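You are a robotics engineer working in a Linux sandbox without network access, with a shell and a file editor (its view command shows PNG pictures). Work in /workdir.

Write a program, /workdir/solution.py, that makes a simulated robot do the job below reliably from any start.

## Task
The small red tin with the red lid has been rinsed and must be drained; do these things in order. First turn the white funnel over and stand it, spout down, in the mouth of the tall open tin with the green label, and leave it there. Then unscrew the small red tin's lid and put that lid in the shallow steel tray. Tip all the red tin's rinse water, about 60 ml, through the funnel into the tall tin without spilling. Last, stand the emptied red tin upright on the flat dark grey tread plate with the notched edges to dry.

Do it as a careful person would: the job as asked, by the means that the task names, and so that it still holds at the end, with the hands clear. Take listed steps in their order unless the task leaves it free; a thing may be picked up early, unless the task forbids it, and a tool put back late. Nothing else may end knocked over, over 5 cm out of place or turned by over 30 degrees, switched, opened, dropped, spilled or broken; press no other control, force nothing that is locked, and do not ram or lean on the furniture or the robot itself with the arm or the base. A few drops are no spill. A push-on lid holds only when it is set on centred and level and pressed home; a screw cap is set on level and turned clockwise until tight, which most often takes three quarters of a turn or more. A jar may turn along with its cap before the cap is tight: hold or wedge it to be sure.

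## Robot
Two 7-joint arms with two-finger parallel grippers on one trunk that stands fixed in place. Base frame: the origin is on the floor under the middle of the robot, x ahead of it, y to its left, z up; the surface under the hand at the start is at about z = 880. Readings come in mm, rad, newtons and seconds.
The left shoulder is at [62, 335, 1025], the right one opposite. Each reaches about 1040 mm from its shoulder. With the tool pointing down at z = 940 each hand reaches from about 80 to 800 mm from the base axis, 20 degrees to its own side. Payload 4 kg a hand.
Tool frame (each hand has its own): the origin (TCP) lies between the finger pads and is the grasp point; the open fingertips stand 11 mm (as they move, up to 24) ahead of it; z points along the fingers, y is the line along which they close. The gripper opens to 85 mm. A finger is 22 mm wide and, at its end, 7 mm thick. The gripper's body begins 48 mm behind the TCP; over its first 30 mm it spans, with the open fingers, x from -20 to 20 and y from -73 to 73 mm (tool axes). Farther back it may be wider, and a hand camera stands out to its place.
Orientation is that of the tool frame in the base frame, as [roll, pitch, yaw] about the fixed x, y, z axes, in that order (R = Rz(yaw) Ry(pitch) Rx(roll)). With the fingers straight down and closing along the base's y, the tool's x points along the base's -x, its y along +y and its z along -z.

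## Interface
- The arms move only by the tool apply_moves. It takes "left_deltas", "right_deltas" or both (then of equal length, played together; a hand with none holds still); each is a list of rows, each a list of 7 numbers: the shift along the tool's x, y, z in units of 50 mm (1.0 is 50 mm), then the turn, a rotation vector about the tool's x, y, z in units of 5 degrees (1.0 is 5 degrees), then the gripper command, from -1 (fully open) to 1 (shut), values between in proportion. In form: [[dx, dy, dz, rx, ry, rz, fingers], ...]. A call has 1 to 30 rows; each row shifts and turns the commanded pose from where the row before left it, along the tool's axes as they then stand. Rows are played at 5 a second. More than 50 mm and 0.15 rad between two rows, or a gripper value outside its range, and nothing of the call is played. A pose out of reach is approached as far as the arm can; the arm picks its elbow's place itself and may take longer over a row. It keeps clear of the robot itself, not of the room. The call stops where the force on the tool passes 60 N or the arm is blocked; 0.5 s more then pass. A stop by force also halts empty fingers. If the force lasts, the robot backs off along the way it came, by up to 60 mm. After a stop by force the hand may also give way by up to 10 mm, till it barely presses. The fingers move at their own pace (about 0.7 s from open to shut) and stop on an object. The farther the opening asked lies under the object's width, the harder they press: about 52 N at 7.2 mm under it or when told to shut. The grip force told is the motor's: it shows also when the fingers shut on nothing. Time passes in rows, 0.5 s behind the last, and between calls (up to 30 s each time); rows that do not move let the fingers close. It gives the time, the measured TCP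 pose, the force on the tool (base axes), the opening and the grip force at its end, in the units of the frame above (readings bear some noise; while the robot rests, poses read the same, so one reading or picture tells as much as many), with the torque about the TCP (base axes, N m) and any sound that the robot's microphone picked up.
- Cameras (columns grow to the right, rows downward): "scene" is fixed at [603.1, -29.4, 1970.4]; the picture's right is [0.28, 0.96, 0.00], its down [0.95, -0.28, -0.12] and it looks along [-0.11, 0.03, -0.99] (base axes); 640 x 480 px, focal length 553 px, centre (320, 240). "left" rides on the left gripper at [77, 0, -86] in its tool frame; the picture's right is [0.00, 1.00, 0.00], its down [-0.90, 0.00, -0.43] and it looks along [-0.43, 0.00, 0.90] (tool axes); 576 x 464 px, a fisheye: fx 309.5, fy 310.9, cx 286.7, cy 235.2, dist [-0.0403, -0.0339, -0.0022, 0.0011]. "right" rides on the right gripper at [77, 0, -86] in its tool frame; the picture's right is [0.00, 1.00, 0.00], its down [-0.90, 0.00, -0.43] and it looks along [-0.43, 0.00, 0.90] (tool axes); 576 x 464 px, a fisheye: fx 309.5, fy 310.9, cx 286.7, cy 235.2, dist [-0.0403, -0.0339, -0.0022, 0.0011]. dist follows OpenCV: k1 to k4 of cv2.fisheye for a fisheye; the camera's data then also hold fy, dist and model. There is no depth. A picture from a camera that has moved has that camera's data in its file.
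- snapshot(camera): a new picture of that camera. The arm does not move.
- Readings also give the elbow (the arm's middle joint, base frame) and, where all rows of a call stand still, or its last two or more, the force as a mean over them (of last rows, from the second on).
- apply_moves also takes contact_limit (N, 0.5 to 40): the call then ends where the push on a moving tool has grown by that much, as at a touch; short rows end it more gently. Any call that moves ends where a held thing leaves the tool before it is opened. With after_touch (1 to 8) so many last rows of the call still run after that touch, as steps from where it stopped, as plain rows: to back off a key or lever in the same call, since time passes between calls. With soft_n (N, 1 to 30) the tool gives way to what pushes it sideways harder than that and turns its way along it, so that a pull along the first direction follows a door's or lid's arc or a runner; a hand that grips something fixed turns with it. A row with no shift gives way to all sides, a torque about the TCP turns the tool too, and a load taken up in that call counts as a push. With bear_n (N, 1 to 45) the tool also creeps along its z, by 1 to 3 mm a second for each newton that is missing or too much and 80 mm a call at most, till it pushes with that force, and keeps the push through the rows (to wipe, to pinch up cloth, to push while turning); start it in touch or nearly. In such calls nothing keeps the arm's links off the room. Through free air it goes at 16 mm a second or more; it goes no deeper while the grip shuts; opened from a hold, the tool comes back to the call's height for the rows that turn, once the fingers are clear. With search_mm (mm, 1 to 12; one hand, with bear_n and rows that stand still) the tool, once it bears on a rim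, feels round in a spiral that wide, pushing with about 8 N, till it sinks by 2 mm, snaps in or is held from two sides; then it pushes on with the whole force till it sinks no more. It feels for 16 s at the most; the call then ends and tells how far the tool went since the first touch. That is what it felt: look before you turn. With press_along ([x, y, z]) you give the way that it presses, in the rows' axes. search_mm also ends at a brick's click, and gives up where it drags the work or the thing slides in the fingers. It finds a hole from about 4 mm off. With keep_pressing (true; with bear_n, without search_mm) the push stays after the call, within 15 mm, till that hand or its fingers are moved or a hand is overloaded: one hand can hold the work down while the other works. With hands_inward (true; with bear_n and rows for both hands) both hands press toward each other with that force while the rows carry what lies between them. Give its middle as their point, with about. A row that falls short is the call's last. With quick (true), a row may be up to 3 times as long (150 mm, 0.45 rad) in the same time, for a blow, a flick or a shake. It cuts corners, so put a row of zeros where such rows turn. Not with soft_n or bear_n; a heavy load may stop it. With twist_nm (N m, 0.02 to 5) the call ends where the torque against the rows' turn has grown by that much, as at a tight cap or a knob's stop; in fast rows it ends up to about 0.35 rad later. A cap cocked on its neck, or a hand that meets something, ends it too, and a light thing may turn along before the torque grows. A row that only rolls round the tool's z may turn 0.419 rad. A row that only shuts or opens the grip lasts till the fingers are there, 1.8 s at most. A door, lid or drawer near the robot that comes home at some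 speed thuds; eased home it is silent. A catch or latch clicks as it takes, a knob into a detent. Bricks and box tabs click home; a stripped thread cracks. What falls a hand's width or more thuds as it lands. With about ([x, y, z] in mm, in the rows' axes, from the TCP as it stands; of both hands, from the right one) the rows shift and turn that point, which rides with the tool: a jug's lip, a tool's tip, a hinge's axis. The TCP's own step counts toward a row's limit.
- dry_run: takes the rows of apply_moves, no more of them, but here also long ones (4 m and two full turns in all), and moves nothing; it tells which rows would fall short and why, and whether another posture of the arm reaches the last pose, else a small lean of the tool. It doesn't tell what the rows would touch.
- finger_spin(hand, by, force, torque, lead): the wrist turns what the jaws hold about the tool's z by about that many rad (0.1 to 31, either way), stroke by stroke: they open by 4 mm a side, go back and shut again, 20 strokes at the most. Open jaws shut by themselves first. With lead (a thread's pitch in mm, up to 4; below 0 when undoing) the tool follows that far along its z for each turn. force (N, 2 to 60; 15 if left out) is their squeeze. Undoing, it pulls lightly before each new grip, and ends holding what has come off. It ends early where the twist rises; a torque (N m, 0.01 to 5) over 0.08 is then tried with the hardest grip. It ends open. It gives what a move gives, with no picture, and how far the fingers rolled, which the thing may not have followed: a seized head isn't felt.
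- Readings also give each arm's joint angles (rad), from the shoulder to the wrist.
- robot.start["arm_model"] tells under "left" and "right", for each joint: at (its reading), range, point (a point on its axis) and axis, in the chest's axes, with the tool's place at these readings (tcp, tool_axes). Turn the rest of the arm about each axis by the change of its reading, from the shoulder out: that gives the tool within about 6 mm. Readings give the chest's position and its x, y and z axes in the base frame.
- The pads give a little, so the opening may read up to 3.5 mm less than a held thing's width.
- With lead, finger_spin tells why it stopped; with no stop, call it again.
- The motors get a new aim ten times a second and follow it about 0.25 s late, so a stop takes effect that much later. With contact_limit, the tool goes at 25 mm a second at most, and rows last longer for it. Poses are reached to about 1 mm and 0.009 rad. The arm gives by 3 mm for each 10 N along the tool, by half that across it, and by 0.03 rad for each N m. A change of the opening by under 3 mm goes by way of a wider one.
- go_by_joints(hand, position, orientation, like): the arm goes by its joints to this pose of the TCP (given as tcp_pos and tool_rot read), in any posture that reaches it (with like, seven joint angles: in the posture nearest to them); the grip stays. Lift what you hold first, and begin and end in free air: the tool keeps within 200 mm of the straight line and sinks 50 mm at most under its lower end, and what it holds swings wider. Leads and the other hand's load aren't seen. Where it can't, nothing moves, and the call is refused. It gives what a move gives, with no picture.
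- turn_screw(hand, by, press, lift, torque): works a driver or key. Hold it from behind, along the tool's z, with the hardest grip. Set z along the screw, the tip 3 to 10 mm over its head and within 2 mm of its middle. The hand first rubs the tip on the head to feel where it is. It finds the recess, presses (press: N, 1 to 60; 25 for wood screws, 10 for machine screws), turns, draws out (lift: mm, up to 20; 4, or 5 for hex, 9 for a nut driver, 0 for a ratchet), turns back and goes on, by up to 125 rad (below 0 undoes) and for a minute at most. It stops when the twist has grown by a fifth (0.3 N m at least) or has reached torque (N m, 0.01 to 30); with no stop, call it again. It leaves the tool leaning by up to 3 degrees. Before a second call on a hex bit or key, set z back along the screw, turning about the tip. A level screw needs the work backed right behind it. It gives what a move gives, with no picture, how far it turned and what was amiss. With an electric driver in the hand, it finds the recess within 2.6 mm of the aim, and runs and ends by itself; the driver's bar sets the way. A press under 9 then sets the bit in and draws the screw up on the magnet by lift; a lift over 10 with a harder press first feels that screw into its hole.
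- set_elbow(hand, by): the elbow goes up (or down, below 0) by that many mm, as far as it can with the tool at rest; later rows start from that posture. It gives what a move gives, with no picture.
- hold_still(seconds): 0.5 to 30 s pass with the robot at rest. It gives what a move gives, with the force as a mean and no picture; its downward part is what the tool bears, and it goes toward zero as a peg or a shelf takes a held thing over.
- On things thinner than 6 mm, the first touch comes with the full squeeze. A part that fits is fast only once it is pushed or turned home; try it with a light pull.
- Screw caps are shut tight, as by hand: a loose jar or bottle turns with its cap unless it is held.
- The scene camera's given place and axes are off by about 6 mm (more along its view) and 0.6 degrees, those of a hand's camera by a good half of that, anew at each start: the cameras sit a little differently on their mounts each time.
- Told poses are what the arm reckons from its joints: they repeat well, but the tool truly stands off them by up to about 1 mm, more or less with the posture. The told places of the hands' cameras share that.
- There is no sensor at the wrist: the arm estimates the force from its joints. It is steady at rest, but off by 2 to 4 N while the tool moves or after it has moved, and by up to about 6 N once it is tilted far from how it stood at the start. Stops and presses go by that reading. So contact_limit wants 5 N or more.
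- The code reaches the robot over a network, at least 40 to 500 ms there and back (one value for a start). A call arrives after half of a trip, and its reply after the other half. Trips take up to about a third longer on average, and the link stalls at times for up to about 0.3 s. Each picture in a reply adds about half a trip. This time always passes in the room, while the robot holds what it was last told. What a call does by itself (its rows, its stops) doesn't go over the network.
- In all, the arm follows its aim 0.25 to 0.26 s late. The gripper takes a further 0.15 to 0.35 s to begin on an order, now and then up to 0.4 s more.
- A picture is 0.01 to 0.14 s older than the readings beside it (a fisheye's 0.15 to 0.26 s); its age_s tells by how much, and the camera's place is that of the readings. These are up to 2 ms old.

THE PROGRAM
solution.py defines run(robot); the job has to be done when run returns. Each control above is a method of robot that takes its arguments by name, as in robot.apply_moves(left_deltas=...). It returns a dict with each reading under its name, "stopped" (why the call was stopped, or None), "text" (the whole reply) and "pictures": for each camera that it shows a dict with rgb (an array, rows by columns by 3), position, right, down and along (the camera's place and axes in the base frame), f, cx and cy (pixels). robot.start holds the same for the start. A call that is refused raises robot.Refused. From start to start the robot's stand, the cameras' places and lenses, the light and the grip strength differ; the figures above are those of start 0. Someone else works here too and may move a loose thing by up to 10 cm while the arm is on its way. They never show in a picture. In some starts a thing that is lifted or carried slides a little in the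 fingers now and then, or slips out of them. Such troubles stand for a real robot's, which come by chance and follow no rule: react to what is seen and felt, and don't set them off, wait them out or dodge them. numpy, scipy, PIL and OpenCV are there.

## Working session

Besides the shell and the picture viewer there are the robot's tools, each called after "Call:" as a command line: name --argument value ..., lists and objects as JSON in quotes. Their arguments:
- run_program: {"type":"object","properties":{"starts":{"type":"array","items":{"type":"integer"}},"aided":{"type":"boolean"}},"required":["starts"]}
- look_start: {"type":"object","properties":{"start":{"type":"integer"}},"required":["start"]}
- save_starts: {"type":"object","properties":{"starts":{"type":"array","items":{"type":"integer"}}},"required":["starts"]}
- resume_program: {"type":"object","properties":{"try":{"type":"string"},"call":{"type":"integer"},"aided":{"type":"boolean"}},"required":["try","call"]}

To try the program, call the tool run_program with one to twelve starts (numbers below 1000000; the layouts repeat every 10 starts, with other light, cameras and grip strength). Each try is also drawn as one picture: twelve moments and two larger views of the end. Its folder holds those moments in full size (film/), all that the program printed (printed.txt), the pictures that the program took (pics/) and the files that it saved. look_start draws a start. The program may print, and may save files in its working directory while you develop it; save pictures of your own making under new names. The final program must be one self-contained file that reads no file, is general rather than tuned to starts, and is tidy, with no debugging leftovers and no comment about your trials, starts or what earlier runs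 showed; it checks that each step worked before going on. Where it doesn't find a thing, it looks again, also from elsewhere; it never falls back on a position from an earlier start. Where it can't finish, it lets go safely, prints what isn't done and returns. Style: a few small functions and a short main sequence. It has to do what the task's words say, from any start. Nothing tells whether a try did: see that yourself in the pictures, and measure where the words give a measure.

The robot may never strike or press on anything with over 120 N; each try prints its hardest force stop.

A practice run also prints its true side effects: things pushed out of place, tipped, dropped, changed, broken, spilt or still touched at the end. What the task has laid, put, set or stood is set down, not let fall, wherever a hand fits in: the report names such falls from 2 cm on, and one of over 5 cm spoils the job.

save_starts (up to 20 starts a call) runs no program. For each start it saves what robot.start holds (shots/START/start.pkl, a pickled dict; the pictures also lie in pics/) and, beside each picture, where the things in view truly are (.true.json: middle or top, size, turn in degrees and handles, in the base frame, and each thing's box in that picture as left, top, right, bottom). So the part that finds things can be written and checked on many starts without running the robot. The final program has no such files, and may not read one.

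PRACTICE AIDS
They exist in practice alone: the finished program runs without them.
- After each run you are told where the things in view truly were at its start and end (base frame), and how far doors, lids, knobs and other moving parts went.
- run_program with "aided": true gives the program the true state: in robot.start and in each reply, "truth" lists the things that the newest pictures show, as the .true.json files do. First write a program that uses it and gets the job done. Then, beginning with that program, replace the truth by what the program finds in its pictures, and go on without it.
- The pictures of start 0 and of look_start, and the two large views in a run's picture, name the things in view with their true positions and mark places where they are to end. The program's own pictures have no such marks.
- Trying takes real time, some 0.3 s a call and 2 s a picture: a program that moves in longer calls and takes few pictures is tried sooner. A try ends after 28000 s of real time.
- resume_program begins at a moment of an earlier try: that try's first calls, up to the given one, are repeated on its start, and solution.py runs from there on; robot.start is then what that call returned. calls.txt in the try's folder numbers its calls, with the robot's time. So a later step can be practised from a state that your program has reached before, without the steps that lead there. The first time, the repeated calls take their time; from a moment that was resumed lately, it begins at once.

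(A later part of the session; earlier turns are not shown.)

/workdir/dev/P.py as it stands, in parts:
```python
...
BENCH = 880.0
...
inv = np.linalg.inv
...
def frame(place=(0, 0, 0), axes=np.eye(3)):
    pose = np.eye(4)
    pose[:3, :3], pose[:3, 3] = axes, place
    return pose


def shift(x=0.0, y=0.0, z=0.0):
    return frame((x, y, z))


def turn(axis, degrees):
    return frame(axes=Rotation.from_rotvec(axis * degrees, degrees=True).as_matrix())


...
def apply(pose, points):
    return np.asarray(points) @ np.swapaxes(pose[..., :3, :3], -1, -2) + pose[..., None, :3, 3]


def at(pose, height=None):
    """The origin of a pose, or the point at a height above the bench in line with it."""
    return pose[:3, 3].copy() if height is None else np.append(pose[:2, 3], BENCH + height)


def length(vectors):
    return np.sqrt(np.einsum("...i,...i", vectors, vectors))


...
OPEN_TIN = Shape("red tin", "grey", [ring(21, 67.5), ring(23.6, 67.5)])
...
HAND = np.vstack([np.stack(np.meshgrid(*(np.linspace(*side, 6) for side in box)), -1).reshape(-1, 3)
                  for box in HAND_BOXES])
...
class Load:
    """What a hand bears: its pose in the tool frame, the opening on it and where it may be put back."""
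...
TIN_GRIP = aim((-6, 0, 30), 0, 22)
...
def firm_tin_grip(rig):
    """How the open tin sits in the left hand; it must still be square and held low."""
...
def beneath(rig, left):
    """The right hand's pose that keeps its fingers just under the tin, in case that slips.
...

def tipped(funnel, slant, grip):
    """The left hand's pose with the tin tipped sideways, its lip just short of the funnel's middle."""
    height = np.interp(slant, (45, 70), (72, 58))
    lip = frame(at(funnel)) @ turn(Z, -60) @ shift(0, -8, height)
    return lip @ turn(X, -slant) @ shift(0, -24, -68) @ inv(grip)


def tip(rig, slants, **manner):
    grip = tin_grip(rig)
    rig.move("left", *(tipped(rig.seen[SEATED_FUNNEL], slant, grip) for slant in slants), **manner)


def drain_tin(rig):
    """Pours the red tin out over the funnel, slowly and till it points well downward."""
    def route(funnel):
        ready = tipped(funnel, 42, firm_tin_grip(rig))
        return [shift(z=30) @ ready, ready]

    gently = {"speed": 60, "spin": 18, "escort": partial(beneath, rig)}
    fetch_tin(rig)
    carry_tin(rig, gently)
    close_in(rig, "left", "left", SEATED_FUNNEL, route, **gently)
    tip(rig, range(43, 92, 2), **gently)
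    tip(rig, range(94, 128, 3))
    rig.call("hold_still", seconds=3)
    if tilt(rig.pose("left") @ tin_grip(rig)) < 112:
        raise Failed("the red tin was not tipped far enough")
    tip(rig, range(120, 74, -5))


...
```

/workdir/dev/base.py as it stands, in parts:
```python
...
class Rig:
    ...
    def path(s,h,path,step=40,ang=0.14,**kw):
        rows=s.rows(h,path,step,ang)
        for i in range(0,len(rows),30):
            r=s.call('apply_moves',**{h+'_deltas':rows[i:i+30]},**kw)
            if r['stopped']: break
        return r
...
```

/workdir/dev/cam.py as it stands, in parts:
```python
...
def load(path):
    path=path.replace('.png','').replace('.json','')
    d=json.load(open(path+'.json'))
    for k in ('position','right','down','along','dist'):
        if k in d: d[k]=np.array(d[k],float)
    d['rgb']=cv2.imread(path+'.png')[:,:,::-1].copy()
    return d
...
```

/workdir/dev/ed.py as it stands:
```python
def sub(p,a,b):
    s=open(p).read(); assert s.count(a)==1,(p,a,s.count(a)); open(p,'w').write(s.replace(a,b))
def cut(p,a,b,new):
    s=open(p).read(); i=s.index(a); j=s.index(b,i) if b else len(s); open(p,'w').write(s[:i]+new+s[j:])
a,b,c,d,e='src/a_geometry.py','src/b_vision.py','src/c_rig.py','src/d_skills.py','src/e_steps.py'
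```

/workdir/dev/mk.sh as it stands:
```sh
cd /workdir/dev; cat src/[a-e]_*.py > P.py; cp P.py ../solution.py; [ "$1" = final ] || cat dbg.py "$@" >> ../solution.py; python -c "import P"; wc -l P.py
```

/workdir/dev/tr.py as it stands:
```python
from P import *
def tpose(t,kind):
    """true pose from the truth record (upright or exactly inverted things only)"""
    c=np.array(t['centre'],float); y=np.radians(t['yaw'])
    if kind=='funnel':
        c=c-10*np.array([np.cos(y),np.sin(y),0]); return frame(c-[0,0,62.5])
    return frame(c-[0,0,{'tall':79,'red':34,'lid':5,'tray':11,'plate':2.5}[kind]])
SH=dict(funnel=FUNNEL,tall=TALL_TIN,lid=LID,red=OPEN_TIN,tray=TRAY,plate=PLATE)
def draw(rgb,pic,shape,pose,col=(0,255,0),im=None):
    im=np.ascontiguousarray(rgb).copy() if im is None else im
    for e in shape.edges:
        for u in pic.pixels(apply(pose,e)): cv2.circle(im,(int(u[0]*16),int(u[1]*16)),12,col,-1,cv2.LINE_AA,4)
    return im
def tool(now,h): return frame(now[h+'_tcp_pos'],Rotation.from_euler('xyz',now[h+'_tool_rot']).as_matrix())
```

```bash
cd /workdir/dev; python - <<'E'
from ed import *
sub(e,"np.interp(slant, (45, 70), (72, 58))","np.interp(slant, (45, 70), (78, 62))")
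E
sh mk.sh res.py; cat show.py; cat stats.py; cat joints.py; ls ../runs
```

```text
852 P.py
import pickle,sys,numpy as np
from tr import *
KIND=dict(FUNNEL='funnel',SEATED_FUNNEL='funnel',TALL_TIN='tall',LID='lid',LOOSE_LID='lid',OPEN_TIN='red',TRAY='tray',PLATE='plate')
def centre(e):
    sh=e['shape']; p=e['pose']
    off={'FUNNEL':62.5,'SEATED_FUNNEL':-62.5,'TALL_TIN':79,'LID':5,'LOOSE_LID':5,'OPEN_TIN':34,'TRAY':11,'PLATE':2.5}[sh]
    return at(p@shift(z=off))
def err(e):
    t=e['truth'].get(KIND[e['shape']])
    if not t: return None
    c=np.array(t['centre'],float)
    if 'FUNNEL' in e['shape'] and (t['tilt']<20 or t['tilt']>160):
        y=np.radians(t['yaw']); c=c-10*np.array([np.cos(y),np.sin(y),0])
    return (centre(e)-c).round(0).tolist()
if __name__=='__main__':
    L=pickle.load(open('/workdir/runs/'+sys.argv[1]+'/log.pkl','rb')); mode=sys.argv[2] if len(sys.argv)>2 else 'f'
    a,b=(int(sys.argv[3]),int(sys.argv[4])) if len(sys.argv)>4 else (0,9999)
    for e in L:
        if e['kind']=='state':
            if a<=e['n']<=b: print('== step',e['step'],'after call',e['n'])
            continue
        if not a<=e['n']<=b: continue
        if e['kind']=='call':
            if e['stopped'] or (mode=='c' and e['name']!='snapshot'):
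                n=e['now']; print(e['n'],e['where'][-45:],e['t'],(e['stopped'] or '')[:60],'L',np.round(n['left_tcp_pos']).astype(int).tolist(),n['left_opening'],'R',np.round(n['right_tcp_pos']).astype(int).tolist(),n['right_opening'])
        elif e['kind']=='refused': print(e['n'],e['where'],e['text'])
        else: print('  ',e['n'],e['where'][-45:],e['cam'],e['shape'],'%.2f'%e['score'],at(e['pose']).round().astype(int).tolist(),'tilt %.0f'%tilt(e['pose']),'err',err(e))
import pickle,sys,glob,collections,numpy as np
from show import *
S=collections.defaultdict(list)
for pat in sys.argv[1:]:
  for d in sorted(glob.glob('/workdir/runs/'+pat+'*')):
    try: L=pickle.load(open(d+'/log.pkl','rb'))
    except Exception: continue
    notes=[]; last={}; g={}; cnt=collections.Counter()
    for e in L:
        if e['kind']=='state': continue
        if e['kind']=='call':
            now=e['now']
            if e['stopped'] and 'set_down' not in e['where']: notes.append('stop@%s:%s'%(e['where'].split('/')[-2],e['stopped'][:50]))
        elif e['kind']=='refused': notes.append('refused@'+e['where'])
        else:
            w=e['where'].split('/'); key=(w[0],w[1] if len(w)>2 else '',w[-1],e['cam'],e['shape'])
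            S[key].append((e['score'],err(e) if not('FUNNEL' in e['shape'] and 30<tilt(e['pose'])<150) else None))
            if e['kind']=='search' and e['cam']!='scene':
                if e['shape'] in last and gap(last[e['shape']],e['pose'])>7: notes.append('moved %s %.0f'%(e['shape'],gap(last[e['shape']],e['pose'])))
                last[e['shape']]=e['pose']
            if w[-1]=='in_hand':
                h='right' if 'seat_funnel' in w else 'left'; G=inv(tool(now,h))@e['pose']; k=(h,e['shape'])
                if k in g:
                    a=np.degrees(np.arccos(np.clip(G[:3,2]@g[k][:3,2],-1,1))); dd=gap(G@shift(z=30),g[k]@shift(z=30))
                    if a>3.5 or dd>5: notes.append('slid %s-%s@%s %.0fmm %.0fdeg'%(h[0],e['shape'][:4],w[1][:5],dd,a))
                g[k]=G
    print(d.split('/')[-1],'; '.join(notes))
for k,v in S.items():
    sc=[s for s,_ in v]; er=np.array([e for _,e in v if e is not None]).reshape(-1,3)
    print('%-62s n=%3d score %.2f %.2f %.2f'%(' '.join(k),len(v),min(sc),np.median(sc),max(sc)),'maxerr',np.abs(er).max(0).astype(int) if len(er) else '')
import pickle,glob,sys,numpy as np
lo=np.array([-3.054,-2.199,-3.054,0.035,-3.054,-2.042,-3.054]); hi=np.array([3.054,2.199,3.054,2.531,3.054,2.042,3.054])
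for pat in sys.argv[2:]:
  for d in sorted(glob.glob('/workdir/runs/'+pat+'*')):
    L=[e for e in pickle.load(open(d+'/log.pkl','rb')) if e['kind']=='call']
    print(d[14:],end=' ')
    for spec in sys.argv[1].split(','):
        h,w=spec.split(':'); E=[e for e in L if w in e['where']]
        if E: print(' '.join('%.1f'%x for x in E[-1]['now'][{'l':'left','r':'right'}[h]+'_joint angles']),end=' | ')
    print()
002_start0
003_start0
004_start0
005_start0
006_start0
007_start1
007_start2
007_start3
007_start4
007_start5
007_start6
008_start10
008_start11
008_start12
008_start13
008_start14
008_start7
008_start8
008_start9
009_start10
010_start5
011_start10
011_start3
012_start20
013_start20
014_start21
014_start22
014_start23
014_start24
014_start25
014_start26
014_start27
014_start28
015_start10
015_start11
015_start3
016_start31
017_start32
018_start32
019_start11
```

Call:
resume_program --try "015_start11" --call 109 --aided true

```text
start 11: the program ran to its end; ended at 322 s after 74 calls; force stops 0; side effects: none; picture: runs/020_start11/film.png
truly, at the start (base frame, mm): funnel middle [450.0, 240.0, 942.0], turned -90.0 degrees; steam oil tin middle [500.0, 50.0, 959.0], turned -90.0 degrees; tapping paste tin middle [420.0, -130.0, 914.0], turned -90.0 degrees; tread plate middle [751.0, 93.0, 883.0], turned -90.0 degrees; lid middle [420.0, -130.0, 946.0], turned -90.0 degrees; lid middle [370.0, 130.0, 885.0], turned -90.0 degrees; steel parts tray middle [400.0, -320.0, 891.0], turned -90.0 degrees
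truly, at the end (base frame, mm): funnel middle [494.0, 58.0, 1018.0], turned 119.0 degrees; steam oil tin middle [500.0, 50.0, 959.0], turned -90.0 degrees; tapping paste tin middle [754.0, 92.0, 918.0], turned -96.0 degrees; tread plate middle [751.0, 93.0, 883.0], turned -90.0 degrees; union nut on the gauge pipe middle [583.0, -156.0, 886.0], turned -89.0 degrees; pressure gauge middle [652.0, -167.0, 890.0], turned -89.0 degrees; thick copper pipe middle [644.0, -145.0, 887.0], turned -90.0 degrees; union nut on the bent pipe middle [625.0, -214.0, 885.0], turned -90.0 degrees; thin copper pipe middle [670.0, -151.0, 882.0], turned -90.0 degrees; bent copper pipe middle [660.0, -233.0, 887.0], turned -90.0 degrees; valve adjuster middle [756.0, -20.0, 909.0], turned to 0.0 degrees (shut -180.0, open 180.0); copper channel middle [657.0, -3.0, 884.0], turned -90.0 degrees; valve adjuster middle [758.0, -70.0, 909.0], turned to -0.0 degrees (shut -180.0, open 180.0); safety valve middle [756.0, -20.0, 894.0], turned -90.0 degrees; copper trough middle [656.0, 36.0, 885.0], turned -90.0 degrees; copper washer middle [728.0, -202.0, 881.0], turned -90.0 degrees
truly, parts that move: valve adjuster turns from -180 (shut) to 180 (open) degrees: 0 at the start, 0 to 0 on the way, 0 at the end; valve adjuster turns from -180 (shut) to 180 (open) degrees: -0 at the start, -0 to -0 on the way, -0 at the end; valve adjuster turns from -180 (shut) to 180 (open) degrees: 0 at the start, 0 to 0 on the way, -0 at the end
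Done.
```

View /workdir/runs/020_start11/film.png

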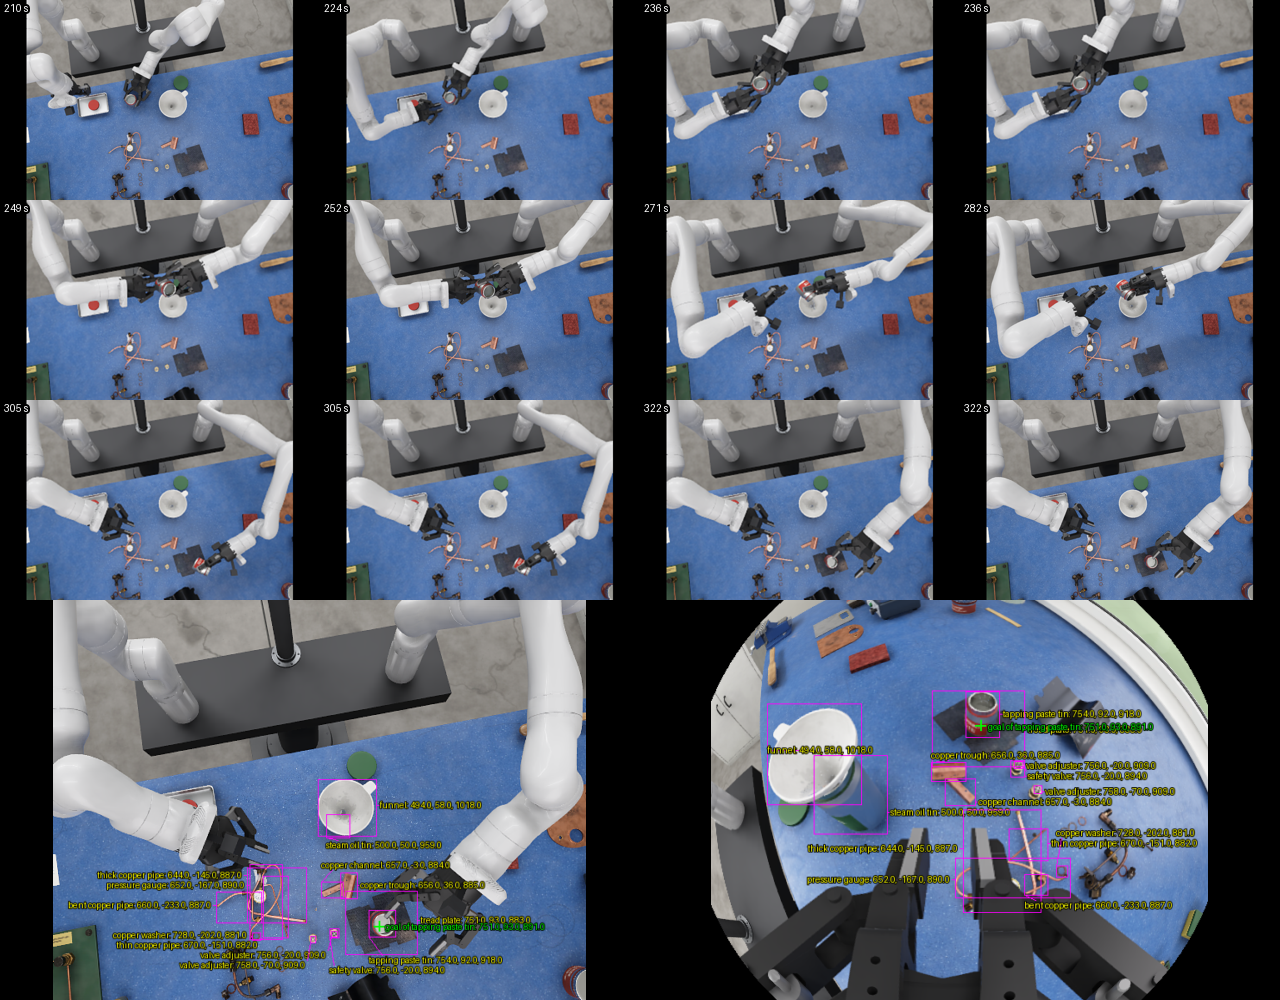

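```bash
cd /workdir/dev; python show.py 020_start11 c; python - <<'E'
import pickle,numpy as np
L=pickle.load(open('/workdir/runs/020_start11/log.pkl','rb'))
for e in L:
    if e['kind']=='call' and e['name']!='snapshot':
        print(e['n'],e['where'][-30:],np.round(e['now']['left_joint angles'],1),np.round(e['now']['right_joint angles'],1))
E
```

```text
== step drain_tin after call 0
   1 ry_tin/upright/firm_tin_grip/tin_grip/in_hand left OPEN_TIN 0.74 [420, -128, 880] tilt 1 err [1.0, 1.0, -0.0]
2 drain_tin/carry_tin/fingers 213.5  L [417, -126, 911] 53.6 R [398, -320, 1100] 19.6
3 drain_tin/carry_tin/hop/rise/move/touches 214.9  L [417, -126, 911] 53.6 R [398, -320, 1210] 19.6
4 drain_tin/carry_tin/hop/move/touches 218.7  L [417, -126, 911] 53.6 R [441, -203, 1211] 19.6
5 drain_tin/carry_tin/hop/move/touches 221.0  L [417, -126, 911] 53.6 R [440, -203, 906] 19.6
6 drain_tin/carry_tin/move/touches 224.0  L [417, -125, 961] 53.6 R [440, -203, 906] 19.6
   7 ry_tin/upright/firm_tin_grip/tin_grip/in_hand left OPEN_TIN 0.75 [420, -127, 930] tilt 0 err [1.0, 1.0, -0.0]
8 drain_tin/carry_tin/move/touches/move/touches 226.1  L [417, -125, 960] 53.6 R [425, -145, 906] 19.6
9 drain_tin/carry_tin/move/touches 227.2  L [417, -125, 981] 53.6 R [424, -141, 929] 19.6
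   10 ry_tin/upright/firm_tin_grip/tin_grip/in_hand left OPEN_TIN 0.76 [421, -127, 950] tilt 0 err [1.0, 1.0, -0.0]
11 drain_tin/carry_tin/move/touches/move/touches 228.7  L [417, -125, 980] 53.6 R [424, -141, 928] 19.6
12 drain_tin/carry_tin/move/touches 230.1  L [418, -126, 1012] 54.0 R [423, -135, 965] 19.6
   13 ry_tin/upright/firm_tin_grip/tin_grip/in_hand left OPEN_TIN 0.76 [421, -128, 976] tilt 0 err [1.0, 1.0, -0.0]
14 drain_tin/carry_tin/move/touches/move/touches 231.6  L [418, -126, 1011] 54.0 R [422, -136, 960] 19.6
15 drain_tin/carry_tin/move/touches 235.5  L [417, -126, 1197] 54.0 R [422, -136, 1145] 19.6
   16 ry_tin/upright/firm_tin_grip/tin_grip/in_hand left OPEN_TIN 0.77 [421, -128, 1161] tilt 0 err [1.0, 1.0, -0.0]
17 drain_tin/carry_tin/move/touches/move/touches 237.0  L [417, -126, 1197] 54.0 R [423, -135, 1145] 19.6
18 drain_tin/carry_tin/move/touches 241.5  L [471, 37, 1196] 54.0 R [472, 26, 1146] 19.6
   19 close_in/route/firm_tin_grip/tin_grip/in_hand left OPEN_TIN 0.76 [474, 35, 1159] tilt 2 err [0.0, 1.0, 0.0]
20 n/close_in/hop/rise/move/touches/move/touches 243.0  L [472, 37, 1197] 54.0 R [474, 26, 1144] 19.6
21 drain_tin/close_in/hop/rise/move/touches 244.2  L [471, 36, 1210] 54.0 R [473, 27, 1159] 19.6
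22 in_tin/close_in/hop/move/touches/move/touches 245.4  L [471, 36, 1210] 54.0 R [472, 25, 1158] 19.6
23 drain_tin/close_in/hop/move/touches 248.5  L [461, 28, 1210] 54.0 R [432, 2, 1174] 19.6
24 in_tin/close_in/hop/move/touches/move/touches 249.5  L [461, 28, 1210] 54.0 R [432, 2, 1173] 19.6
25 drain_tin/close_in/hop/move/touches 251.0  L [460, 27, 1184] 54.0 R [432, 2, 1148] 19.6
   26 drain_tin/close_in/spot left SEATED_FUNNEL 0.36 [503, 49, 1082] tilt 0 err [4.0, 0.0, 2.0]
   27 drain_tin/close_in/find scene SEATED_FUNNEL 0.61 [489, 53, 1082] tilt 0 err [-9.0, 4.0, 2.0]
   28 close_in/route/firm_tin_grip/tin_grip/in_hand left OPEN_TIN 0.74 [439, 13, 1156] tilt 42 err [1.0, 1.0, 0.0]
29 in_tin/close_in/hop/move/touches/move/touches 253.8  L [460, 27, 1184] 54.0 R [431, 1, 1148] 19.6
30 drain_tin/close_in/hop/move/touches 254.9  L [448, 32, 1183] 54.0 R [420, 4, 1148] 19.6
   31 drain_tin/close_in/spot left SEATED_FUNNEL 0.55 [500, 51, 1082] tilt 0 err [1.0, 2.0, 2.0]
   32 close_in/route/firm_tin_grip/tin_grip/in_hand left OPEN_TIN 0.74 [427, 17, 1156] tilt 42 err [1.0, 1.0, 1.0]
33 in_tin/close_in/hop/move/touches/move/touches 257.1  L [448, 32, 1183] 54.0 R [418, 4, 1148] 19.6
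34 drain_tin/close_in/hop/move/touches 258.1  L [459, 30, 1183] 54.0 R [431, 3, 1148] 19.6
   35 drain_tin/close_in/spot left SEATED_FUNNEL 0.36 [502, 50, 1082] tilt 0 err [4.0, 1.0, 2.0]
   36 close_in/route/firm_tin_grip/tin_grip/in_hand left OPEN_TIN 0.75 [438, 15, 1155] tilt 42 err [1.0, 1.0, 1.0]
37 drain_tin/close_in/move/touches/move/touches 260.3  L [459, 30, 1183] 54.0 R [430, 3, 1147] 19.6
38 drain_tin/close_in/move/touches 262.2  L [461, 30, 1153] 54.0 R [432, 2, 1117] 19.6
   39 drain_tin/close_in/spot left SEATED_FUNNEL 0.41 [501, 51, 1082] tilt 0 err [2.0, 2.0, 2.0]
   40 close_in/route/firm_tin_grip/tin_grip/in_hand left OPEN_TIN 0.74 [440, 15, 1126] tilt 42 err [1.0, 1.0, 0.0]
   41 drain_tin/tip/tin_grip/in_hand left OPEN_TIN 0.74 [440, 15, 1126] tilt 42 err [1.0, 1.0, 0.0]
42 drain_tin/tip/move/touches/move/touches 264.8  L [461, 30, 1154] 54.0 R [432, 3, 1118] 19.6
43 drain_tin/tip/move/touches 270.6  L [467, 33, 1169] 54.0 R [464, -64, 1224] 19.6
   44 drain_tin/tip/tin_grip/in_hand left OPEN_TIN 0.68 [437, 12, 1171] tilt 91 err [1.0, 1.0, 1.0]
45 drain_tin/tip/move/touches 274.3  L [482, 43, 1181] 54.0 R [464, -64, 1225] 19.6
46 drain_tin 278.1  L [482, 43, 1181] 54.0 R [464, -64, 1225] 19.6
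   47 drain_tin/tin_grip/in_hand left OPEN_TIN 0.71 [458, 27, 1203] tilt 126 err [2.0, 1.0, -1.0]
   48 drain_tin/tip/tin_grip/in_hand left OPEN_TIN 0.71 [458, 27, 1203] tilt 126 err [2.0, 2.0, -1.0]
49 drain_tin/tip/move/touches 281.9  L [462, 31, 1158] 54.0 R [464, -64, 1224] 19.6
== step park_tin after call 49
   50 park_tin/find scene PLATE 0.66 [740, 96, 880] tilt 0 err [-11.0, 3.0, -0.0]
51 park_tin/hop/move/touches 285.2  L [461, 31, 1158] 54.0 R [570, -134, 1211] 19.6
52 park_tin/hop/move/touches 286.2  L [461, 31, 1158] 54.0 R [570, -135, 1180] 19.6
   53 park_tin/close_in/route/on/tin_grip/in_hand left OPEN_TIN 0.73 [432, 11, 1150] tilt 76 err [1.0, 1.0, 1.0]
54 park_tin/close_in/hop/rise/move/touches 288.1  L [461, 31, 1210] 54.0 R [571, -135, 1180] 19.6
55 park_tin/close_in/hop/move/touches 292.4  L [768, 125, 1211] 54.0 R [571, -135, 1180] 19.6
56 park_tin/close_in/hop/move/touches 293.8  L [769, 124, 1168] 54.0 R [571, -135, 1180] 19.6
   57 park_tin/close_in/spot right PLATE 0.66 [750, 92, 880] tilt 0 err [-1.0, -1.0, -0.0]
   58 park_tin/close_in/route/on/tin_grip/in_hand left OPEN_TIN 0.71 [746, 96, 1158] tilt 74 err [1.0, 0.0, 1.0]
59 park_tin/close_in/hop/move/touches 296.0  L [778, 122, 1169] 54.0 R [571, -135, 1180] 19.6
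   60 park_tin/close_in/spot right PLATE 0.66 [750, 92, 880] tilt 0 err [-1.0, -1.0, -0.0]
   61 park_tin/close_in/route/on/tin_grip/in_hand left OPEN_TIN 0.71 [755, 94, 1159] tilt 75 err [1.0, 0.0, 0.0]
62 park_tin/close_in/move/touches 304.8  L [778, 122, 1000] 53.6 R [571, -135, 1180] 19.6
   63 park_tin/close_in/spot right PLATE 0.65 [750, 92, 880] tilt 0 err [-1.0, -1.0, -0.0]
   64 park_tin/close_in/route/on/tin_grip/in_hand left OPEN_TIN 0.70 [755, 99, 991] tilt 75 err [1.0, 1.0, 1.0]
   65 park_tin/on/tin_grip/in_hand left OPEN_TIN 0.70 [754, 99, 991] tilt 75 err [1.0, 1.0, 1.0]
66 park_tin/move/touches 309.6  L [756, 92, 935] 53.6 R [571, -135, 1180] 19.6
   67 park_tin/on/tin_grip/in_hand left OPEN_TIN 0.73 [754, 96, 900] tilt 1 err [1.0, 2.0, 1.0]
68 park_tin/set_down/move/touches 311.3  L [756, 91, 935] 53.6 R [571, -135, 1180] 19.6
69 park_tin/set_down/touches 314.5 stopped in row 12 (left hand): the force on the tool changed L [756, 90, 919] 53.6 R [571, -135, 1180] 19.6
70 park_tin/set_down/release/fingers 316.1  L [756, 90, 919] 85.2 R [571, -135, 1180] 19.6
71 park_tin/move/touches 317.4  L [745, 104, 928] 85.2 R [571, -135, 1180] 19.6
72 park_tin/rise/move/touches 319.4  L [746, 104, 1040] 85.2 R [571, -135, 1180] 19.6
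   73 park_tin/spot left OPEN_TIN 0.62 [755, 94, 880] tilt 0 err [1.0, 2.0, -4.0]
74 park_tin/rise/move/touches 321.9  L [744, 104, 1210] 85.2 R [571, -135, 1180] 19.6
2 drain_tin/carry_tin/fingers [ 0.7  0.8 -0.6  2.3  2.6  1.3 -2.7] [ 0.   0.1 -0.   1.6  0.   1.5 -0. ]
3 arry_tin/hop/rise/move/touches [ 0.7  0.8 -0.6  2.3  2.6  1.3 -2.7] [ 0.   0.1 -0.   1.3  0.   1.8 -0. ]
4 tin/carry_tin/hop/move/touches [ 0.7  0.8 -0.6  2.3  2.6  1.3 -2.7] [-0.3  0.4 -0.   1.3 -0.8  1.9  2. ]
5 tin/carry_tin/hop/move/touches [ 0.7  0.8 -0.6  2.3  2.6  1.3 -2.7] [-0.3  0.7 -0.   1.8 -0.8  1.3  2.6]
6 ain_tin/carry_tin/move/touches [ 0.6  0.7 -0.7  2.3  2.6  1.1 -2.6] [-0.3  0.7 -0.   1.8 -0.8  1.3  2.6]
8 _tin/move/touches/move/touches [ 0.6  0.7 -0.7  2.3  2.6  1.1 -2.6] [-0.2  0.7 -0.   1.9 -0.9  1.2  2.6]
9 ain_tin/carry_tin/move/touches [ 0.6  0.6 -0.7  2.3  2.6  1.1 -2.6] [-0.3  0.8 -0.1  1.9 -0.9  1.4  2.7]
11 _tin/move/touches/move/touches [ 0.6  0.6 -0.7  2.3  2.6  1.1 -2.6] [-0.3  0.8 -0.1  1.8 -0.9  1.4  2.7]
12 ain_tin/carry_tin/move/touches [ 0.5  0.5 -0.7  2.3  2.6  0.9 -2.6] [-0.4  1.  -0.2  1.8 -1.   1.6  2.7]
14 _tin/move/touches/move/touches [ 0.5  0.5 -0.7  2.3  2.6  0.9 -2.6] [-0.4  1.  -0.2  1.9 -1.   1.5  2.8]
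15 ain_tin/carry_tin/move/touches [ 0.5  0.1 -0.6  1.9  1.6  0.4 -1.8] [-0.4  0.6 -0.3  1.8 -1.1  1.8  2.4]
17 _tin/move/touches/move/touches [ 0.5  0.1 -0.6  1.9  1.6  0.4 -1.8] [-0.4  0.6 -0.3  1.8 -1.1  1.8  2.4]
18 ain_tin/carry_tin/move/touches [ 2.  -0.6  1.2  2.   3.  -0.2 -2.4] [-0.1  0.5 -0.4  2.  -1.7  1.3  2.5]
20 rise/move/touches/move/touches [ 2.  -0.6  1.2  2.   3.  -0.2 -2.4] [-0.1  0.5 -0.4  2.  -1.6  1.3  2.5]
21 close_in/hop/rise/move/touches [ 1.9 -0.6  1.2  2.   2.9 -0.3 -2.4] [-0.1  0.5 -0.4  2.  -1.6  1.3  2.4]
22 /hop/move/touches/move/touches [ 1.9 -0.6  1.2  2.   2.9 -0.3 -2.4] [-0.1  0.5 -0.4  2.  -1.6  1.3  2.5]
23 _tin/close_in/hop/move/touches [ 2.1 -0.7  1.5  1.9  2.5 -0.5 -2.4] [-0.1  0.3 -0.3  1.8 -1.2  1.3  1.3]
24 /hop/move/touches/move/touches [ 2.1 -0.7  1.5  1.9  2.5 -0.5 -2.4] [-0.1  0.3 -0.3  1.8 -1.2  1.3  1.3]
25 _tin/close_in/hop/move/touches [ 2.1 -0.7  1.5  2.   2.4 -0.5 -2.4] [-0.1  0.3 -0.3  1.8 -1.2  1.2  1.4]
29 /hop/move/touches/move/touches [ 2.1 -0.7  1.5  2.   2.4 -0.5 -2.4] [-0.1  0.3 -0.3  1.8 -1.2  1.2  1.4]
30 _tin/close_in/hop/move/touches [ 2.1 -0.7  1.4  2.   2.5 -0.4 -2.4] [-0.1  0.3 -0.3  1.9 -1.2  1.2  1.4]
33 /hop/move/touches/move/touches [ 2.1 -0.7  1.4  2.   2.5 -0.4 -2.4] [-0.1  0.3 -0.3  1.9 -1.2  1.2  1.4]
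34 _tin/close_in/hop/move/touches [ 2.1 -0.7  1.5  2.   2.5 -0.5 -2.4] [-0.1  0.3 -0.3  1.8 -1.2  1.2  1.4]
37 e_in/move/touches/move/touches [ 2.1 -0.7  1.5  2.   2.5 -0.5 -2.4] [-0.1  0.3 -0.3  1.8 -1.2  1.2  1.4]
38 rain_tin/close_in/move/touches [ 2.1 -0.8  1.5  2.   2.5 -0.4 -2.3] [-0.1  0.3 -0.3  1.9 -1.2  1.2  1.5]
42 /tip/move/touches/move/touches [ 2.1 -0.8  1.5  2.   2.5 -0.4 -2.3] [-0.1  0.3 -0.3  1.9 -1.2  1.2  1.5]
43 drain_tin/tip/move/touches [ 2.2 -1.1  1.6  2.1  2.2 -0.5 -2.5] [ 0.   0.6 -0.2  0.9 -0.9  1.9  0.2]
45 drain_tin/tip/move/touches [ 2.3 -1.3  1.6  2.1  1.8 -0.4 -2.7] [ 0.   0.6 -0.2  0.9 -0.9  1.9  0.2]
46 drain_tin [ 2.3 -1.3  1.6  2.1  1.8 -0.4 -2.7] [ 0.   0.6 -0.2  0.9 -0.9  1.9  0.2]
49 drain_tin/tip/move/touches [ 2.2 -0.9  1.6  2.   2.3 -0.5 -2.6] [ 0.   0.6 -0.2  0.9 -0.9  1.9  0.2]
51 park_tin/hop/move/touches [ 2.2 -0.9  1.6  2.   2.3 -0.5 -2.6] [-0.1  0.2 -0.2  1.4 -0.7  1.2  1.2]
52 park_tin/hop/move/touches [ 2.2 -0.9  1.6  2.   2.3 -0.5 -2.6] [-0.1  0.2 -0.2  1.5 -0.7  1.1  1.2]
54 close_in/hop/rise/move/touches [ 2.1 -0.8  1.5  1.9  2.3 -0.6 -2.7] [-0.1  0.2 -0.2  1.5 -0.7  1.1  1.2]
55 _tin/close_in/hop/move/touches [ 2.6 -0.9  2.1  1.1  2.4 -0.9 -2.9] [-0.1  0.2 -0.2  1.5 -0.7  1.1  1.2]
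56 _tin/close_in/hop/move/touches [ 2.6 -1.   2.1  1.1  2.4 -0.9 -2.8] [-0.1  0.2 -0.2  1.5 -0.7  1.1  1.2]
59 _tin/close_in/hop/move/touches [ 2.6 -1.   2.1  1.1  2.4 -0.9 -2.8] [-0.1  0.2 -0.2  1.5 -0.7  1.1  1.2]
62 park_tin/close_in/move/touches [ 2.6 -1.3  2.1  1.2  2.4 -0.8 -2.5] [-0.1  0.2 -0.2  1.5 -0.7  1.1  1.2]
66 park_tin/move/touches [ 2.6 -1.1  2.1  1.6  2.6 -0.1 -1.6] [-0.1  0.2 -0.2  1.5 -0.7  1.1  1.2]
68 park_tin/set_down/move/touches [ 2.6 -1.1  2.1  1.6  2.6 -0.1 -1.6] [-0.1  0.2 -0.2  1.5 -0.7  1.1  1.2]
69 park_tin/set_down/touches [ 2.6 -1.1  2.1  1.6  2.6 -0.1 -1.5] [-0.1  0.2 -0.2  1.5 -0.7  1.1  1.2]
70 k_tin/set_down/release/fingers [ 2.6 -1.1  2.1  1.6  2.6 -0.1 -1.5] [-0.1  0.2 -0.2  1.5 -0.7  1.1  1.2]
71 park_tin/move/touches [ 2.6 -1.1  2.1  1.6  2.6 -0.1 -1.5] [-0.1  0.2 -0.2  1.5 -0.7  1.1  1.2]
72 park_tin/rise/move/touches [ 2.6 -0.8  2.2  1.6  2.6 -0.3 -1.7] [-0.1  0.2 -0.2  1.5 -0.7  1.1  1.2]
74 park_tin/rise/move/touches [ 2.7 -0.6  2.4  1.2  2.6 -0.7 -2.1] [-0.1  0.2 -0.2  1.5 -0.7  1.1  1.2]
```

```bash
cd /workdir/dev; ls ../runs/020_start11/pics | head -80 | tr '\n' ' '; cat mont.py
```

```text
136_right.json 136_right.png 137_left.json 137_left.png 144_left.json 144_left.png 147_left.json 147_left.png 150_left.json 150_left.png 153_left.json 153_left.png 157_left.json 157_left.png 165_left.json 165_left.png 166_scene.json 166_scene.png 167_left.json 167_left.png 170_left.json 170_left.png 171_left.json 171_left.png 174_left.json 174_left.png 175_left.json 175_left.png 178_left.json 178_left.png 179_left.json 179_left.png 180_left.json 180_left.png 184_left.json 184_left.png 187_left.json 187_left.png 188_left.json 188_left.png 190_scene.json 190_scene.png 193_left.json 193_left.png 197_right.json 197_right.png 198_left.json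 198_left.png 200_right.json 200_right.png 201_left.json 201_left.png 204_right.json 204_right.png 205_left.json 205_left.png 206_left.json 206_left.png 208_left.json 208_left.png 214_left.json 214_left.png import sys
from PIL import Image, ImageDraw
def mont(files,out,cols=3,scale=1.0,crop=None):
    ims=[]
    for f in files:
        im=Image.open(f).convert('RGB') if isinstance(f,str) else Image.fromarray(f)
        if crop: im=im.crop(crop)
        im=im.resize((int(im.width*scale),int(im.height*scale)),Image.BICUBIC)
        if isinstance(f,str): ImageDraw.Draw(im).text((3,3),'/'.join(f.split('/')[-3::2]),fill=(255,255,0))
        ims.append(im)
    w=max(i.width for i in ims); h=max(i.height for i in ims)
    W=Image.new('RGB',(w*min(cols,len(ims)),h*((len(ims)+cols-1)//cols)))
    for k,im in enumerate(ims): W.paste(im,((k%cols)*w,(k//cols)*h))
    W.save(out)
if __name__=='__main__':
    mont(sys.argv[4:],sys.argv[1],int(sys.argv[2]),float(sys.argv[3]))
```

```bash
cd /workdir/dev; R=../runs/020_start11/pics; python mont.py m.png 3 0.75 $R/157_left.png $R/165_left.png $R/170_left.png $R/178_left.png $R/184_left.png $R/204_right.png
```

```text
(no output)
```

View /workdir/dev/m.png

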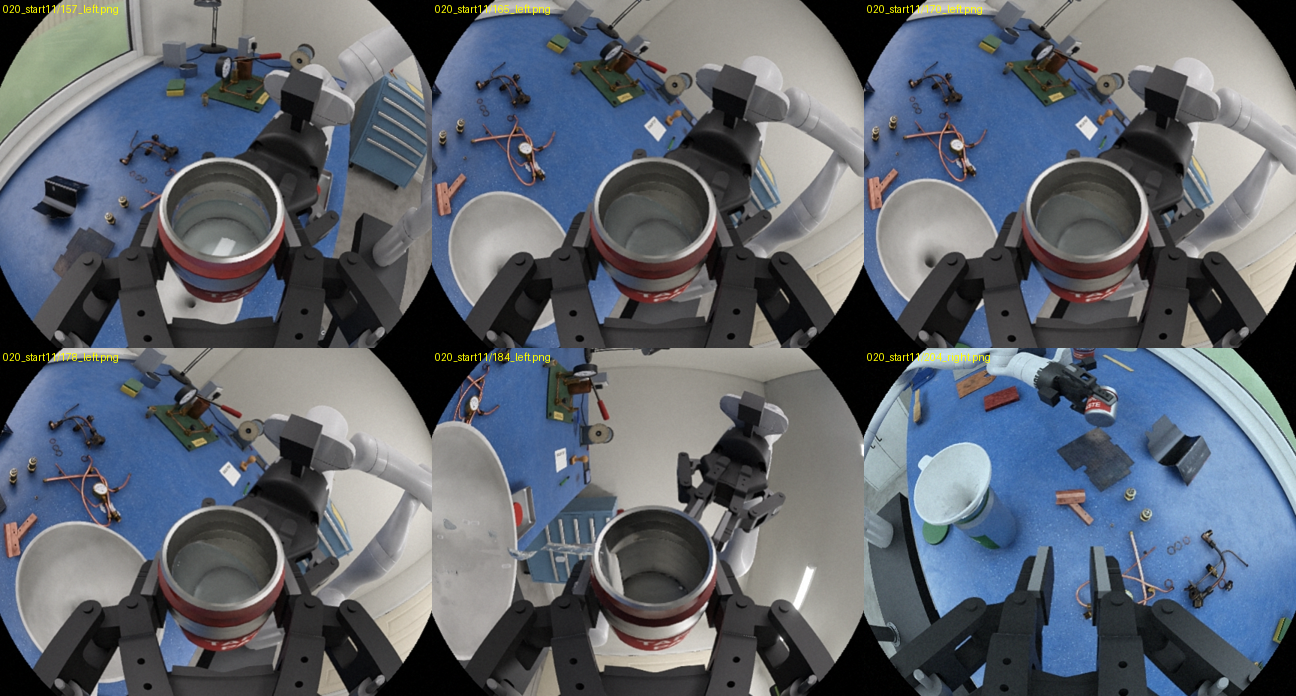

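```bash
cd /workdir/dev; python - <<'E'
import pickle,numpy as np
for r in ['016_start31','017_start32','014_start23','014_start25']:
    L=pickle.load(open(f'/workdir/runs/{r}/log.pkl','rb'))
    print(r); last=None
    for e in L:
        if e['kind']=='call' and e['name']!='snapshot' and any(w in e['where'] for w in('hold_tin','drain_tin','park_tin')):
            j=np.array(e['now']['left_joint angles'])
            if last is None or np.abs(j-last).max()>0.35:
                print(' ',e['n'],e['where'][-38:],e['t'],np.round(j,1),np.round(e['now']['left_tcp_pos']),np.round(e['now']['left_elbow'])); last=j
E
cat kin.py
```

```text
016_start31
  68 _tin/hold_tin/travel/rise/move/touches 113.7 [-0.7  0.5 -0.3  1.  -1.   2.   1.7] [ 513.  304. 1281.] [ 222.  473. 1386.]
  70 open_tin/hold_tin/travel/go 128.5 [ 1.   0.  -0.   1.9  1.5  0.3 -1.6] [ 423. -117. 1210.] [  69.  325. 1445.]
  72 tin/hold_tin/close_in/hop/move/touches 132.5 [ 0.8  0.5 -0.4  2.3  2.6  0.9 -2.8] [ 423. -118. 1000.] [ 198.  197. 1400.]
  76 pen_tin/hold_tin/close_in/move/touches 139.1 [ 0.7  0.8 -0.5  2.3  2.6  1.3 -2.8] [ 409. -121.  909.] [ 291.  131. 1315.]
  125 drain_tin/carry_tin/move/touches 238.7 [ 0.5  0.5 -0.6  2.3  2.6  0.9 -2.7] [ 417. -125. 1011.] [ 226.  238. 1400.]
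  127 drain_tin/carry_tin/move/touches 243.1 [ 0.5  0.  -0.5  2.   2.   0.2 -2.1] [ 418. -125. 1190.] [  79.  327. 1445.]
  129 drain_tin/carry_tin/move/touches 249.7 [-0.8  1.  -2.   2.   1.2  0.6 -0.4] [ 471.   36. 1191.] [ 283.  600. 1259.]
  139 drain_tin/move/touches 261.0 [-0.9  0.8 -1.8  2.1  1.5  0.2 -0.7] [ 470.   36. 1146.] [ 223.  573. 1328.]
  140 drain_tin/tip/move/touches 263.8 [-0.8  1.2 -1.9  2.1  1.   0.3 -0.8] [ 454.   26. 1136.] [ 311.  621. 1197.]
  144 drain_tin/tip/move/touches 273.6 [-0.8  1.5 -1.9  2.1  0.5  0.1 -1.3] [ 477.   40. 1183.] [ 350.  634. 1044.]
  147 drain_tin/tip/move/touches 283.8 [-1.1  0.4 -1.6  2.2  1.3 -0.2 -0.7] [ 472.   36. 1142.] [ 131.  479. 1412.]
  152 ark_tin/close_in/hop/rise/move/touches 289.4 [-1.   0.7 -2.   2.   1.2  0.4 -0.6] [ 472.   35. 1211.] [ 201.  569. 1341.]
  153 park_tin/close_in/hop/move/touches 293.3 [-0.6  1.  -1.6  1.3  1.2  0.6 -0.2] [ 766.  101. 1211.] [ 348.  521. 1265.]
  160 park_tin/close_in/move/touches 307.1 [-0.6  1.4 -1.5  1.7  2.2  0.4 -0.9] [752.  96. 975.] [ 393.  568. 1122.]
  167 park_tin/rise/move/touches 317.7 [-0.6  1.1 -1.4  1.7  1.8  0.2 -0.7] [ 738.  109. 1040.] [ 354.  561. 1218.]
  169 park_tin/rise/move/touches 321.2 [-0.6  1.  -1.7  1.4  1.2  0.6 -0.1] [ 739.  111. 1210.] [ 342.  548. 1249.]
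017_start32
  63 _tin/hold_tin/travel/rise/move/touches 93.4 [-0.6  0.5 -0.4  1.1 -1.   1.8  1.7] [ 533.  255. 1280.] [ 230.  464. 1386.]
  65 open_tin/hold_tin/travel/go 105.9 [ 2.1  0.2  1.3  1.8  0.6  0.1 -0.9] [ 443. -161. 1210.] [  15.  233. 1432.]
  67 tin/hold_tin/close_in/hop/move/touches 110.5 [ 1.7  0.7  1.   2.2  0.  -0.6 -0.6] [ 444. -160. 1000.] [  22.   68. 1352.]
  122 drain_tin/carry_tin/move/touches 211.4 [ 2.   0.4  1.2  1.8 -0.1  0.1 -0.3] [ 464. -178. 1190.] [   5.  179. 1414.]
  124 drain_tin/carry_tin/move/touches 216.1 [-0.8  0.5 -1.6  1.9  0.7  0.1 -0.2] [ 520.  -16. 1194.] [ 191.  470. 1400.]
  135 drain_tin/tip/move/touches 228.2 [-0.7  0.8 -1.6  1.9  0.4  0.2 -0.4] [ 505.  -18. 1137.] [ 292.  536. 1309.]
  137 drain_tin/tip/move/touches 233.7 [-0.7  1.2 -1.7  1.8  0.2  0.3 -0.6] [ 512.  -16. 1164.] [ 366.  582. 1167.]
  142 drain_tin/tip/move/touches 246.9 [-0.6  0.3 -1.3  2.   0.6 -0.1 -0.3] [ 518.  -12. 1147.] [ 159.  414. 1425.]
  148 park_tin/close_in/hop/move/touches 255.6 [-0.3  0.7 -1.1  1.3  0.8  0.4 -0.2] [ 785.   56. 1210.] [ 319.  430. 1341.]
  155 park_tin/close_in/move/touches 268.1 [-0.1  0.9 -0.5  1.5  0.8 -0.3 -0.3] [803.  50. 979.] [ 379.  371. 1296.]
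  164 park_tin/rise/move/touches 282.0 [-0.3  0.8 -1.2  1.2  0.8  0.5 -0.1] [ 791.   58. 1210.] [ 330.  428. 1332.]
014_start23
  61 _tin/hold_tin/travel/rise/move/touches 92.3 [-0.6  0.6 -0.3  0.9 -1.1  2.   1.7] [ 548.  296. 1279.] [ 255.  475. 1368.]
  63 open_tin/hold_tin/travel/go 105.3 [ 2.3  0.2  1.5  1.9  0.7  0.  -0.9] [ 452. -122. 1210.] [  15.  260. 1437.]
  65 pen_tin/hold_tin/close_in/move/touches 109.5 [ 1.7  0.7  1.1  2.3  0.2 -0.7 -0.7] [ 452. -122. 1000.] [  22.   66. 1350.]
  110 drain_tin/lift_tin/rise/move/touches 198.0 [ 2.   0.2  1.3  2.   0.3 -0.1 -0.5] [ 463. -126. 1170.] [  24.  230. 1432.]
  112 drain_tin/close_in/move/touches 201.2 [ 1.   0.1  0.9  2.   1.6 -0.9 -1.2] [ 518.   42. 1173.] [  92.  296. 1443.]
  119 drain_tin/tip/move/touches 207.9 [ 0.7  0.4  0.9  2.   1.5 -1.4 -1.8] [ 501.   30. 1133.] [ 180.  237. 1417.]
  121 drain_tin/tip/move/touches 213.4 [ 0.5  0.5  0.7  1.9  1.4 -1.8 -2.4] [ 506.   34. 1164.] [ 253.  240. 1388.]
  123 drain_tin/tip/move/touches 216.8 [ 0.2  0.6  0.3  1.9  1.3 -1.8 -2.9] [ 525.   42. 1182.] [ 286.  299. 1378.]
  126 drain_tin/tip/move/touches 226.6 [ 0.5  0.1  0.4  2.1  1.4 -0.7 -1.1] [ 518.   39. 1144.] [  97.  315. 1444.]
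  131 park_tin/close_in/move/touches 233.7 [ 0.4  0.6  0.5  1.4  1.6 -0.8 -1.6] [ 791.  101. 1170.] [ 272.  254. 1380.]
  137 park_tin/close_in/move/touches 244.9 [ 0.3  0.8  0.4  1.6  1.1 -0.9 -0.9] [800. 100. 976.] [ 359.  242. 1307.]
  146 park_tin/rise/move/touches 257.2 [ 0.4  0.5  0.5  1.3  1.7 -0.8 -1.7] [ 784.  112. 1209.] [ 261.  260. 1388.]
014_start25
  61 _tin/hold_tin/travel/rise/move/touches 120.2 [-0.4  0.6 -0.1  1.  -1.2  1.9  1.7] [ 553.  246. 1280.] [ 258.  429. 1383.]
  63 open_tin/hold_tin/travel/go 135.7 [ 1.9  0.3  1.1  1.8  0.6  0.1 -0.8] [ 460. -173. 1210.] [  29.  220. 1430.]
  65 pen_tin/hold_tin/close_in/move/touches 141.1 [ 1.7  0.7  1.   2.1  0.1 -0.6 -0.7] [ 460. -171. 1000.] [  26.   56. 1342.]
  112 drain_tin/lift_tin/rise/move/touches 251.4 [ 1.9  0.3  1.1  1.9  0.1 -0.  -0.4] [ 466. -177. 1171.] [  28.  190. 1421.]
  114 drain_tin/close_in/move/touches 255.5 [ 0.4  0.2  0.1  1.9  1.7 -0.8 -1.3] [ 520.  -13. 1172.] [ 125.  312. 1440.]
  121 drain_tin/tip/move/touches 265.4 [ 0.2  0.4  0.1  1.9  1.5 -1.2 -1.7] [ 503.  -20. 1132.] [ 220.  305. 1413.]
  123 drain_tin/tip/move/touches 272.0 [ 0.1  0.5 -0.   1.9  1.3 -1.5 -2.2] [ 505.  -18. 1163.] [ 273.  315. 1388.]
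  125 drain_tin/tip/move/touches 276.4 [ 0.   0.6 -0.1  2.   1.2 -1.6 -2.6] [ 525.   -5. 1180.] [ 308.  328. 1365.]
  128 drain_tin/tip/move/touches 287.5 [ 0.3  0.2  0.1  2.   1.5 -0.8 -1.1] [ 519.   -9. 1145.] [ 132.  311. 1439.]
  133 park_tin/close_in/move/touches 296.7 [ 0.3  0.6  0.3  1.2  1.8 -0.8 -1.7] [ 804.   46. 1169.] [ 304.  269. 1362.]
  136 park_tin/close_in/move/touches 307.4 [ 0.2  0.9  0.1  1.4  1.2 -0.8 -0.9] [800.  48. 973.] [ 375.  276. 1299.]
  145 park_tin/rise/move/touches 324.1 [ 0.2  0.6  0.3  1.2  1.8 -0.8 -1.7] [ 785.   63. 1210.] [ 285.  282. 1377.]
class Arm:
    def __init__(s,start,hand):
        m=start['arm_model'][hand]; C=np.array(start['chest axes']).T; o=np.array(start['chest position'])
        s.at=np.array(m['at']); s.low,s.high=np.array(m['range']).T
        s.points=np.array(m['point'])@C.T+o; s.axes=np.array([unit(C@a) for a in m['axis']])
        s.tcp=C@m['tcp']+o; s.tool=C@np.array(m['tool_axes']).T
    def chain(s,q):
        R,t=np.eye(3),np.zeros(3); P=[];A=[]
        for p,a,d in zip(s.points,s.axes,q-s.at):
            P.append(R@p+t); A.append(R@a)
            Q=cv2.Rodrigues(a*d)[0]; t=t+R@(p-Q@p); R=R@Q
        return R@s.tcp+t,R@s.tool,np.array(P),np.array(A)
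    def solve(s,p,R,q,rounds=40,ease=0.0):
        q=np.array(q,float); mid=(s.low+s.high)/2; half=(s.high-s.low)/2
        for i in range(rounds):
            t,Q,P,A=s.chain(q)
            e=np.r_[(p-t)/300,cv2.Rodrigues(R@Q.T)[0].ravel()]
            err=np.linalg.norm(e)
            if err<2e-3 and (not ease or i>rounds-8): return q
            J=np.vstack([np.cross(A,t-P).T/300,A.T])
            Ji=J.T@np.linalg.inv(J@J.T+1e-3*np.eye(6))
            d=Ji@e
            if ease and i<rounds-8:
                g=-((q-mid)/half)**7*ease+0.15*ease*np.r_[np.cross(A[:3],P[3]-P[:3])[:,2]/420,0,0,0,0]
                d+=g-Ji@(J@g)
            q=np.clip(q+d*min(1,0.4/(np.abs(d).max()+1e-9)),s.low,s.high)
        return None
    def margin(s,q): return float(np.minimum(q-s.low,s.high-q).min())
```

```bash
cd /workdir/dev; python - <<'E'
from ed import *
sub(e,'''def tipped(funnel, slant, grip):
    """The left hand's pose with the tin tipped sideways, its lip just short of the funnel's middle."""
    height = np.interp(slant, (45, 70), (78, 62))
    lip = frame(at(funnel)) @ turn(Z, -60) @ shift(0, -8, height)
''','''def tipped(funnel, slant, grip):
    """The left hand's pose with the tin tipped sideways; by the time it pours, its lip is over the middle."""
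    short, height = np.interp(slant, (30, 42), (45, 8)), np.interp(slant, (45, 70), (78, 62))
    lip = frame(at(funnel)) @ turn(Z, -60) @ shift(0, -short, height)
''')
sub(e,'''        ready = tipped(funnel, 42, firm_tin_grip(rig))
        return [shift(z=30) @ ready, ready]
''','''        return [shift(z=25) @ tipped(funnel, 30, firm_tin_grip(rig))]
''')
sub(e,"tip(rig, range(43, 92, 2), **gently)","tip(rig, range(31, 92, 2), **gently)")
E
sh mk.sh; python - <<'E'
import sys; sys.path.insert(0,'/workdir/dev')
from P import *
# clearance of both hands from the funnel rim, for nominal and slid grips
class R: pass
fun=frame((550,50,BENCH+202))
def clear(pts):
    p=pts-at(fun); r=length(p[:,:2])
    return np.maximum(r-62,p[:,2]-3).min()
for g in [inv(TIN_GRIP), inv(shift(z=8)@TIN_GRIP), inv(shift(z=-6)@TIN_GRIP)]:
    rig=R(); rig.load={'left':Load(OPEN_TIN,g,54,None)}
    print(' '.join('%d:%.0f/%.0f'%(s,clear(apply(tipped(fun,s,g),HAND)),clear(apply(beneath(rig,tipped(fun,s,g)),HAND))) for s in (30,36,42,50,58,66,74,82,90)))
E
```

```text
851 P.py
30:11/1 36:10/-4 42:9/-8 50:6/-1 58:3/5 66:0/11 74:2/33 82:7/58 90:13/87
30:18/1 36:16/-4 42:15/-8 50:11/-1 58:7/5 66:4/11 74:4/33 82:8/58 90:13/87
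30:6/1 36:5/-4 42:5/-8 50:2/-1 58:-1/5 66:-2/11 74:0/33 82:6/58 90:13/87
```

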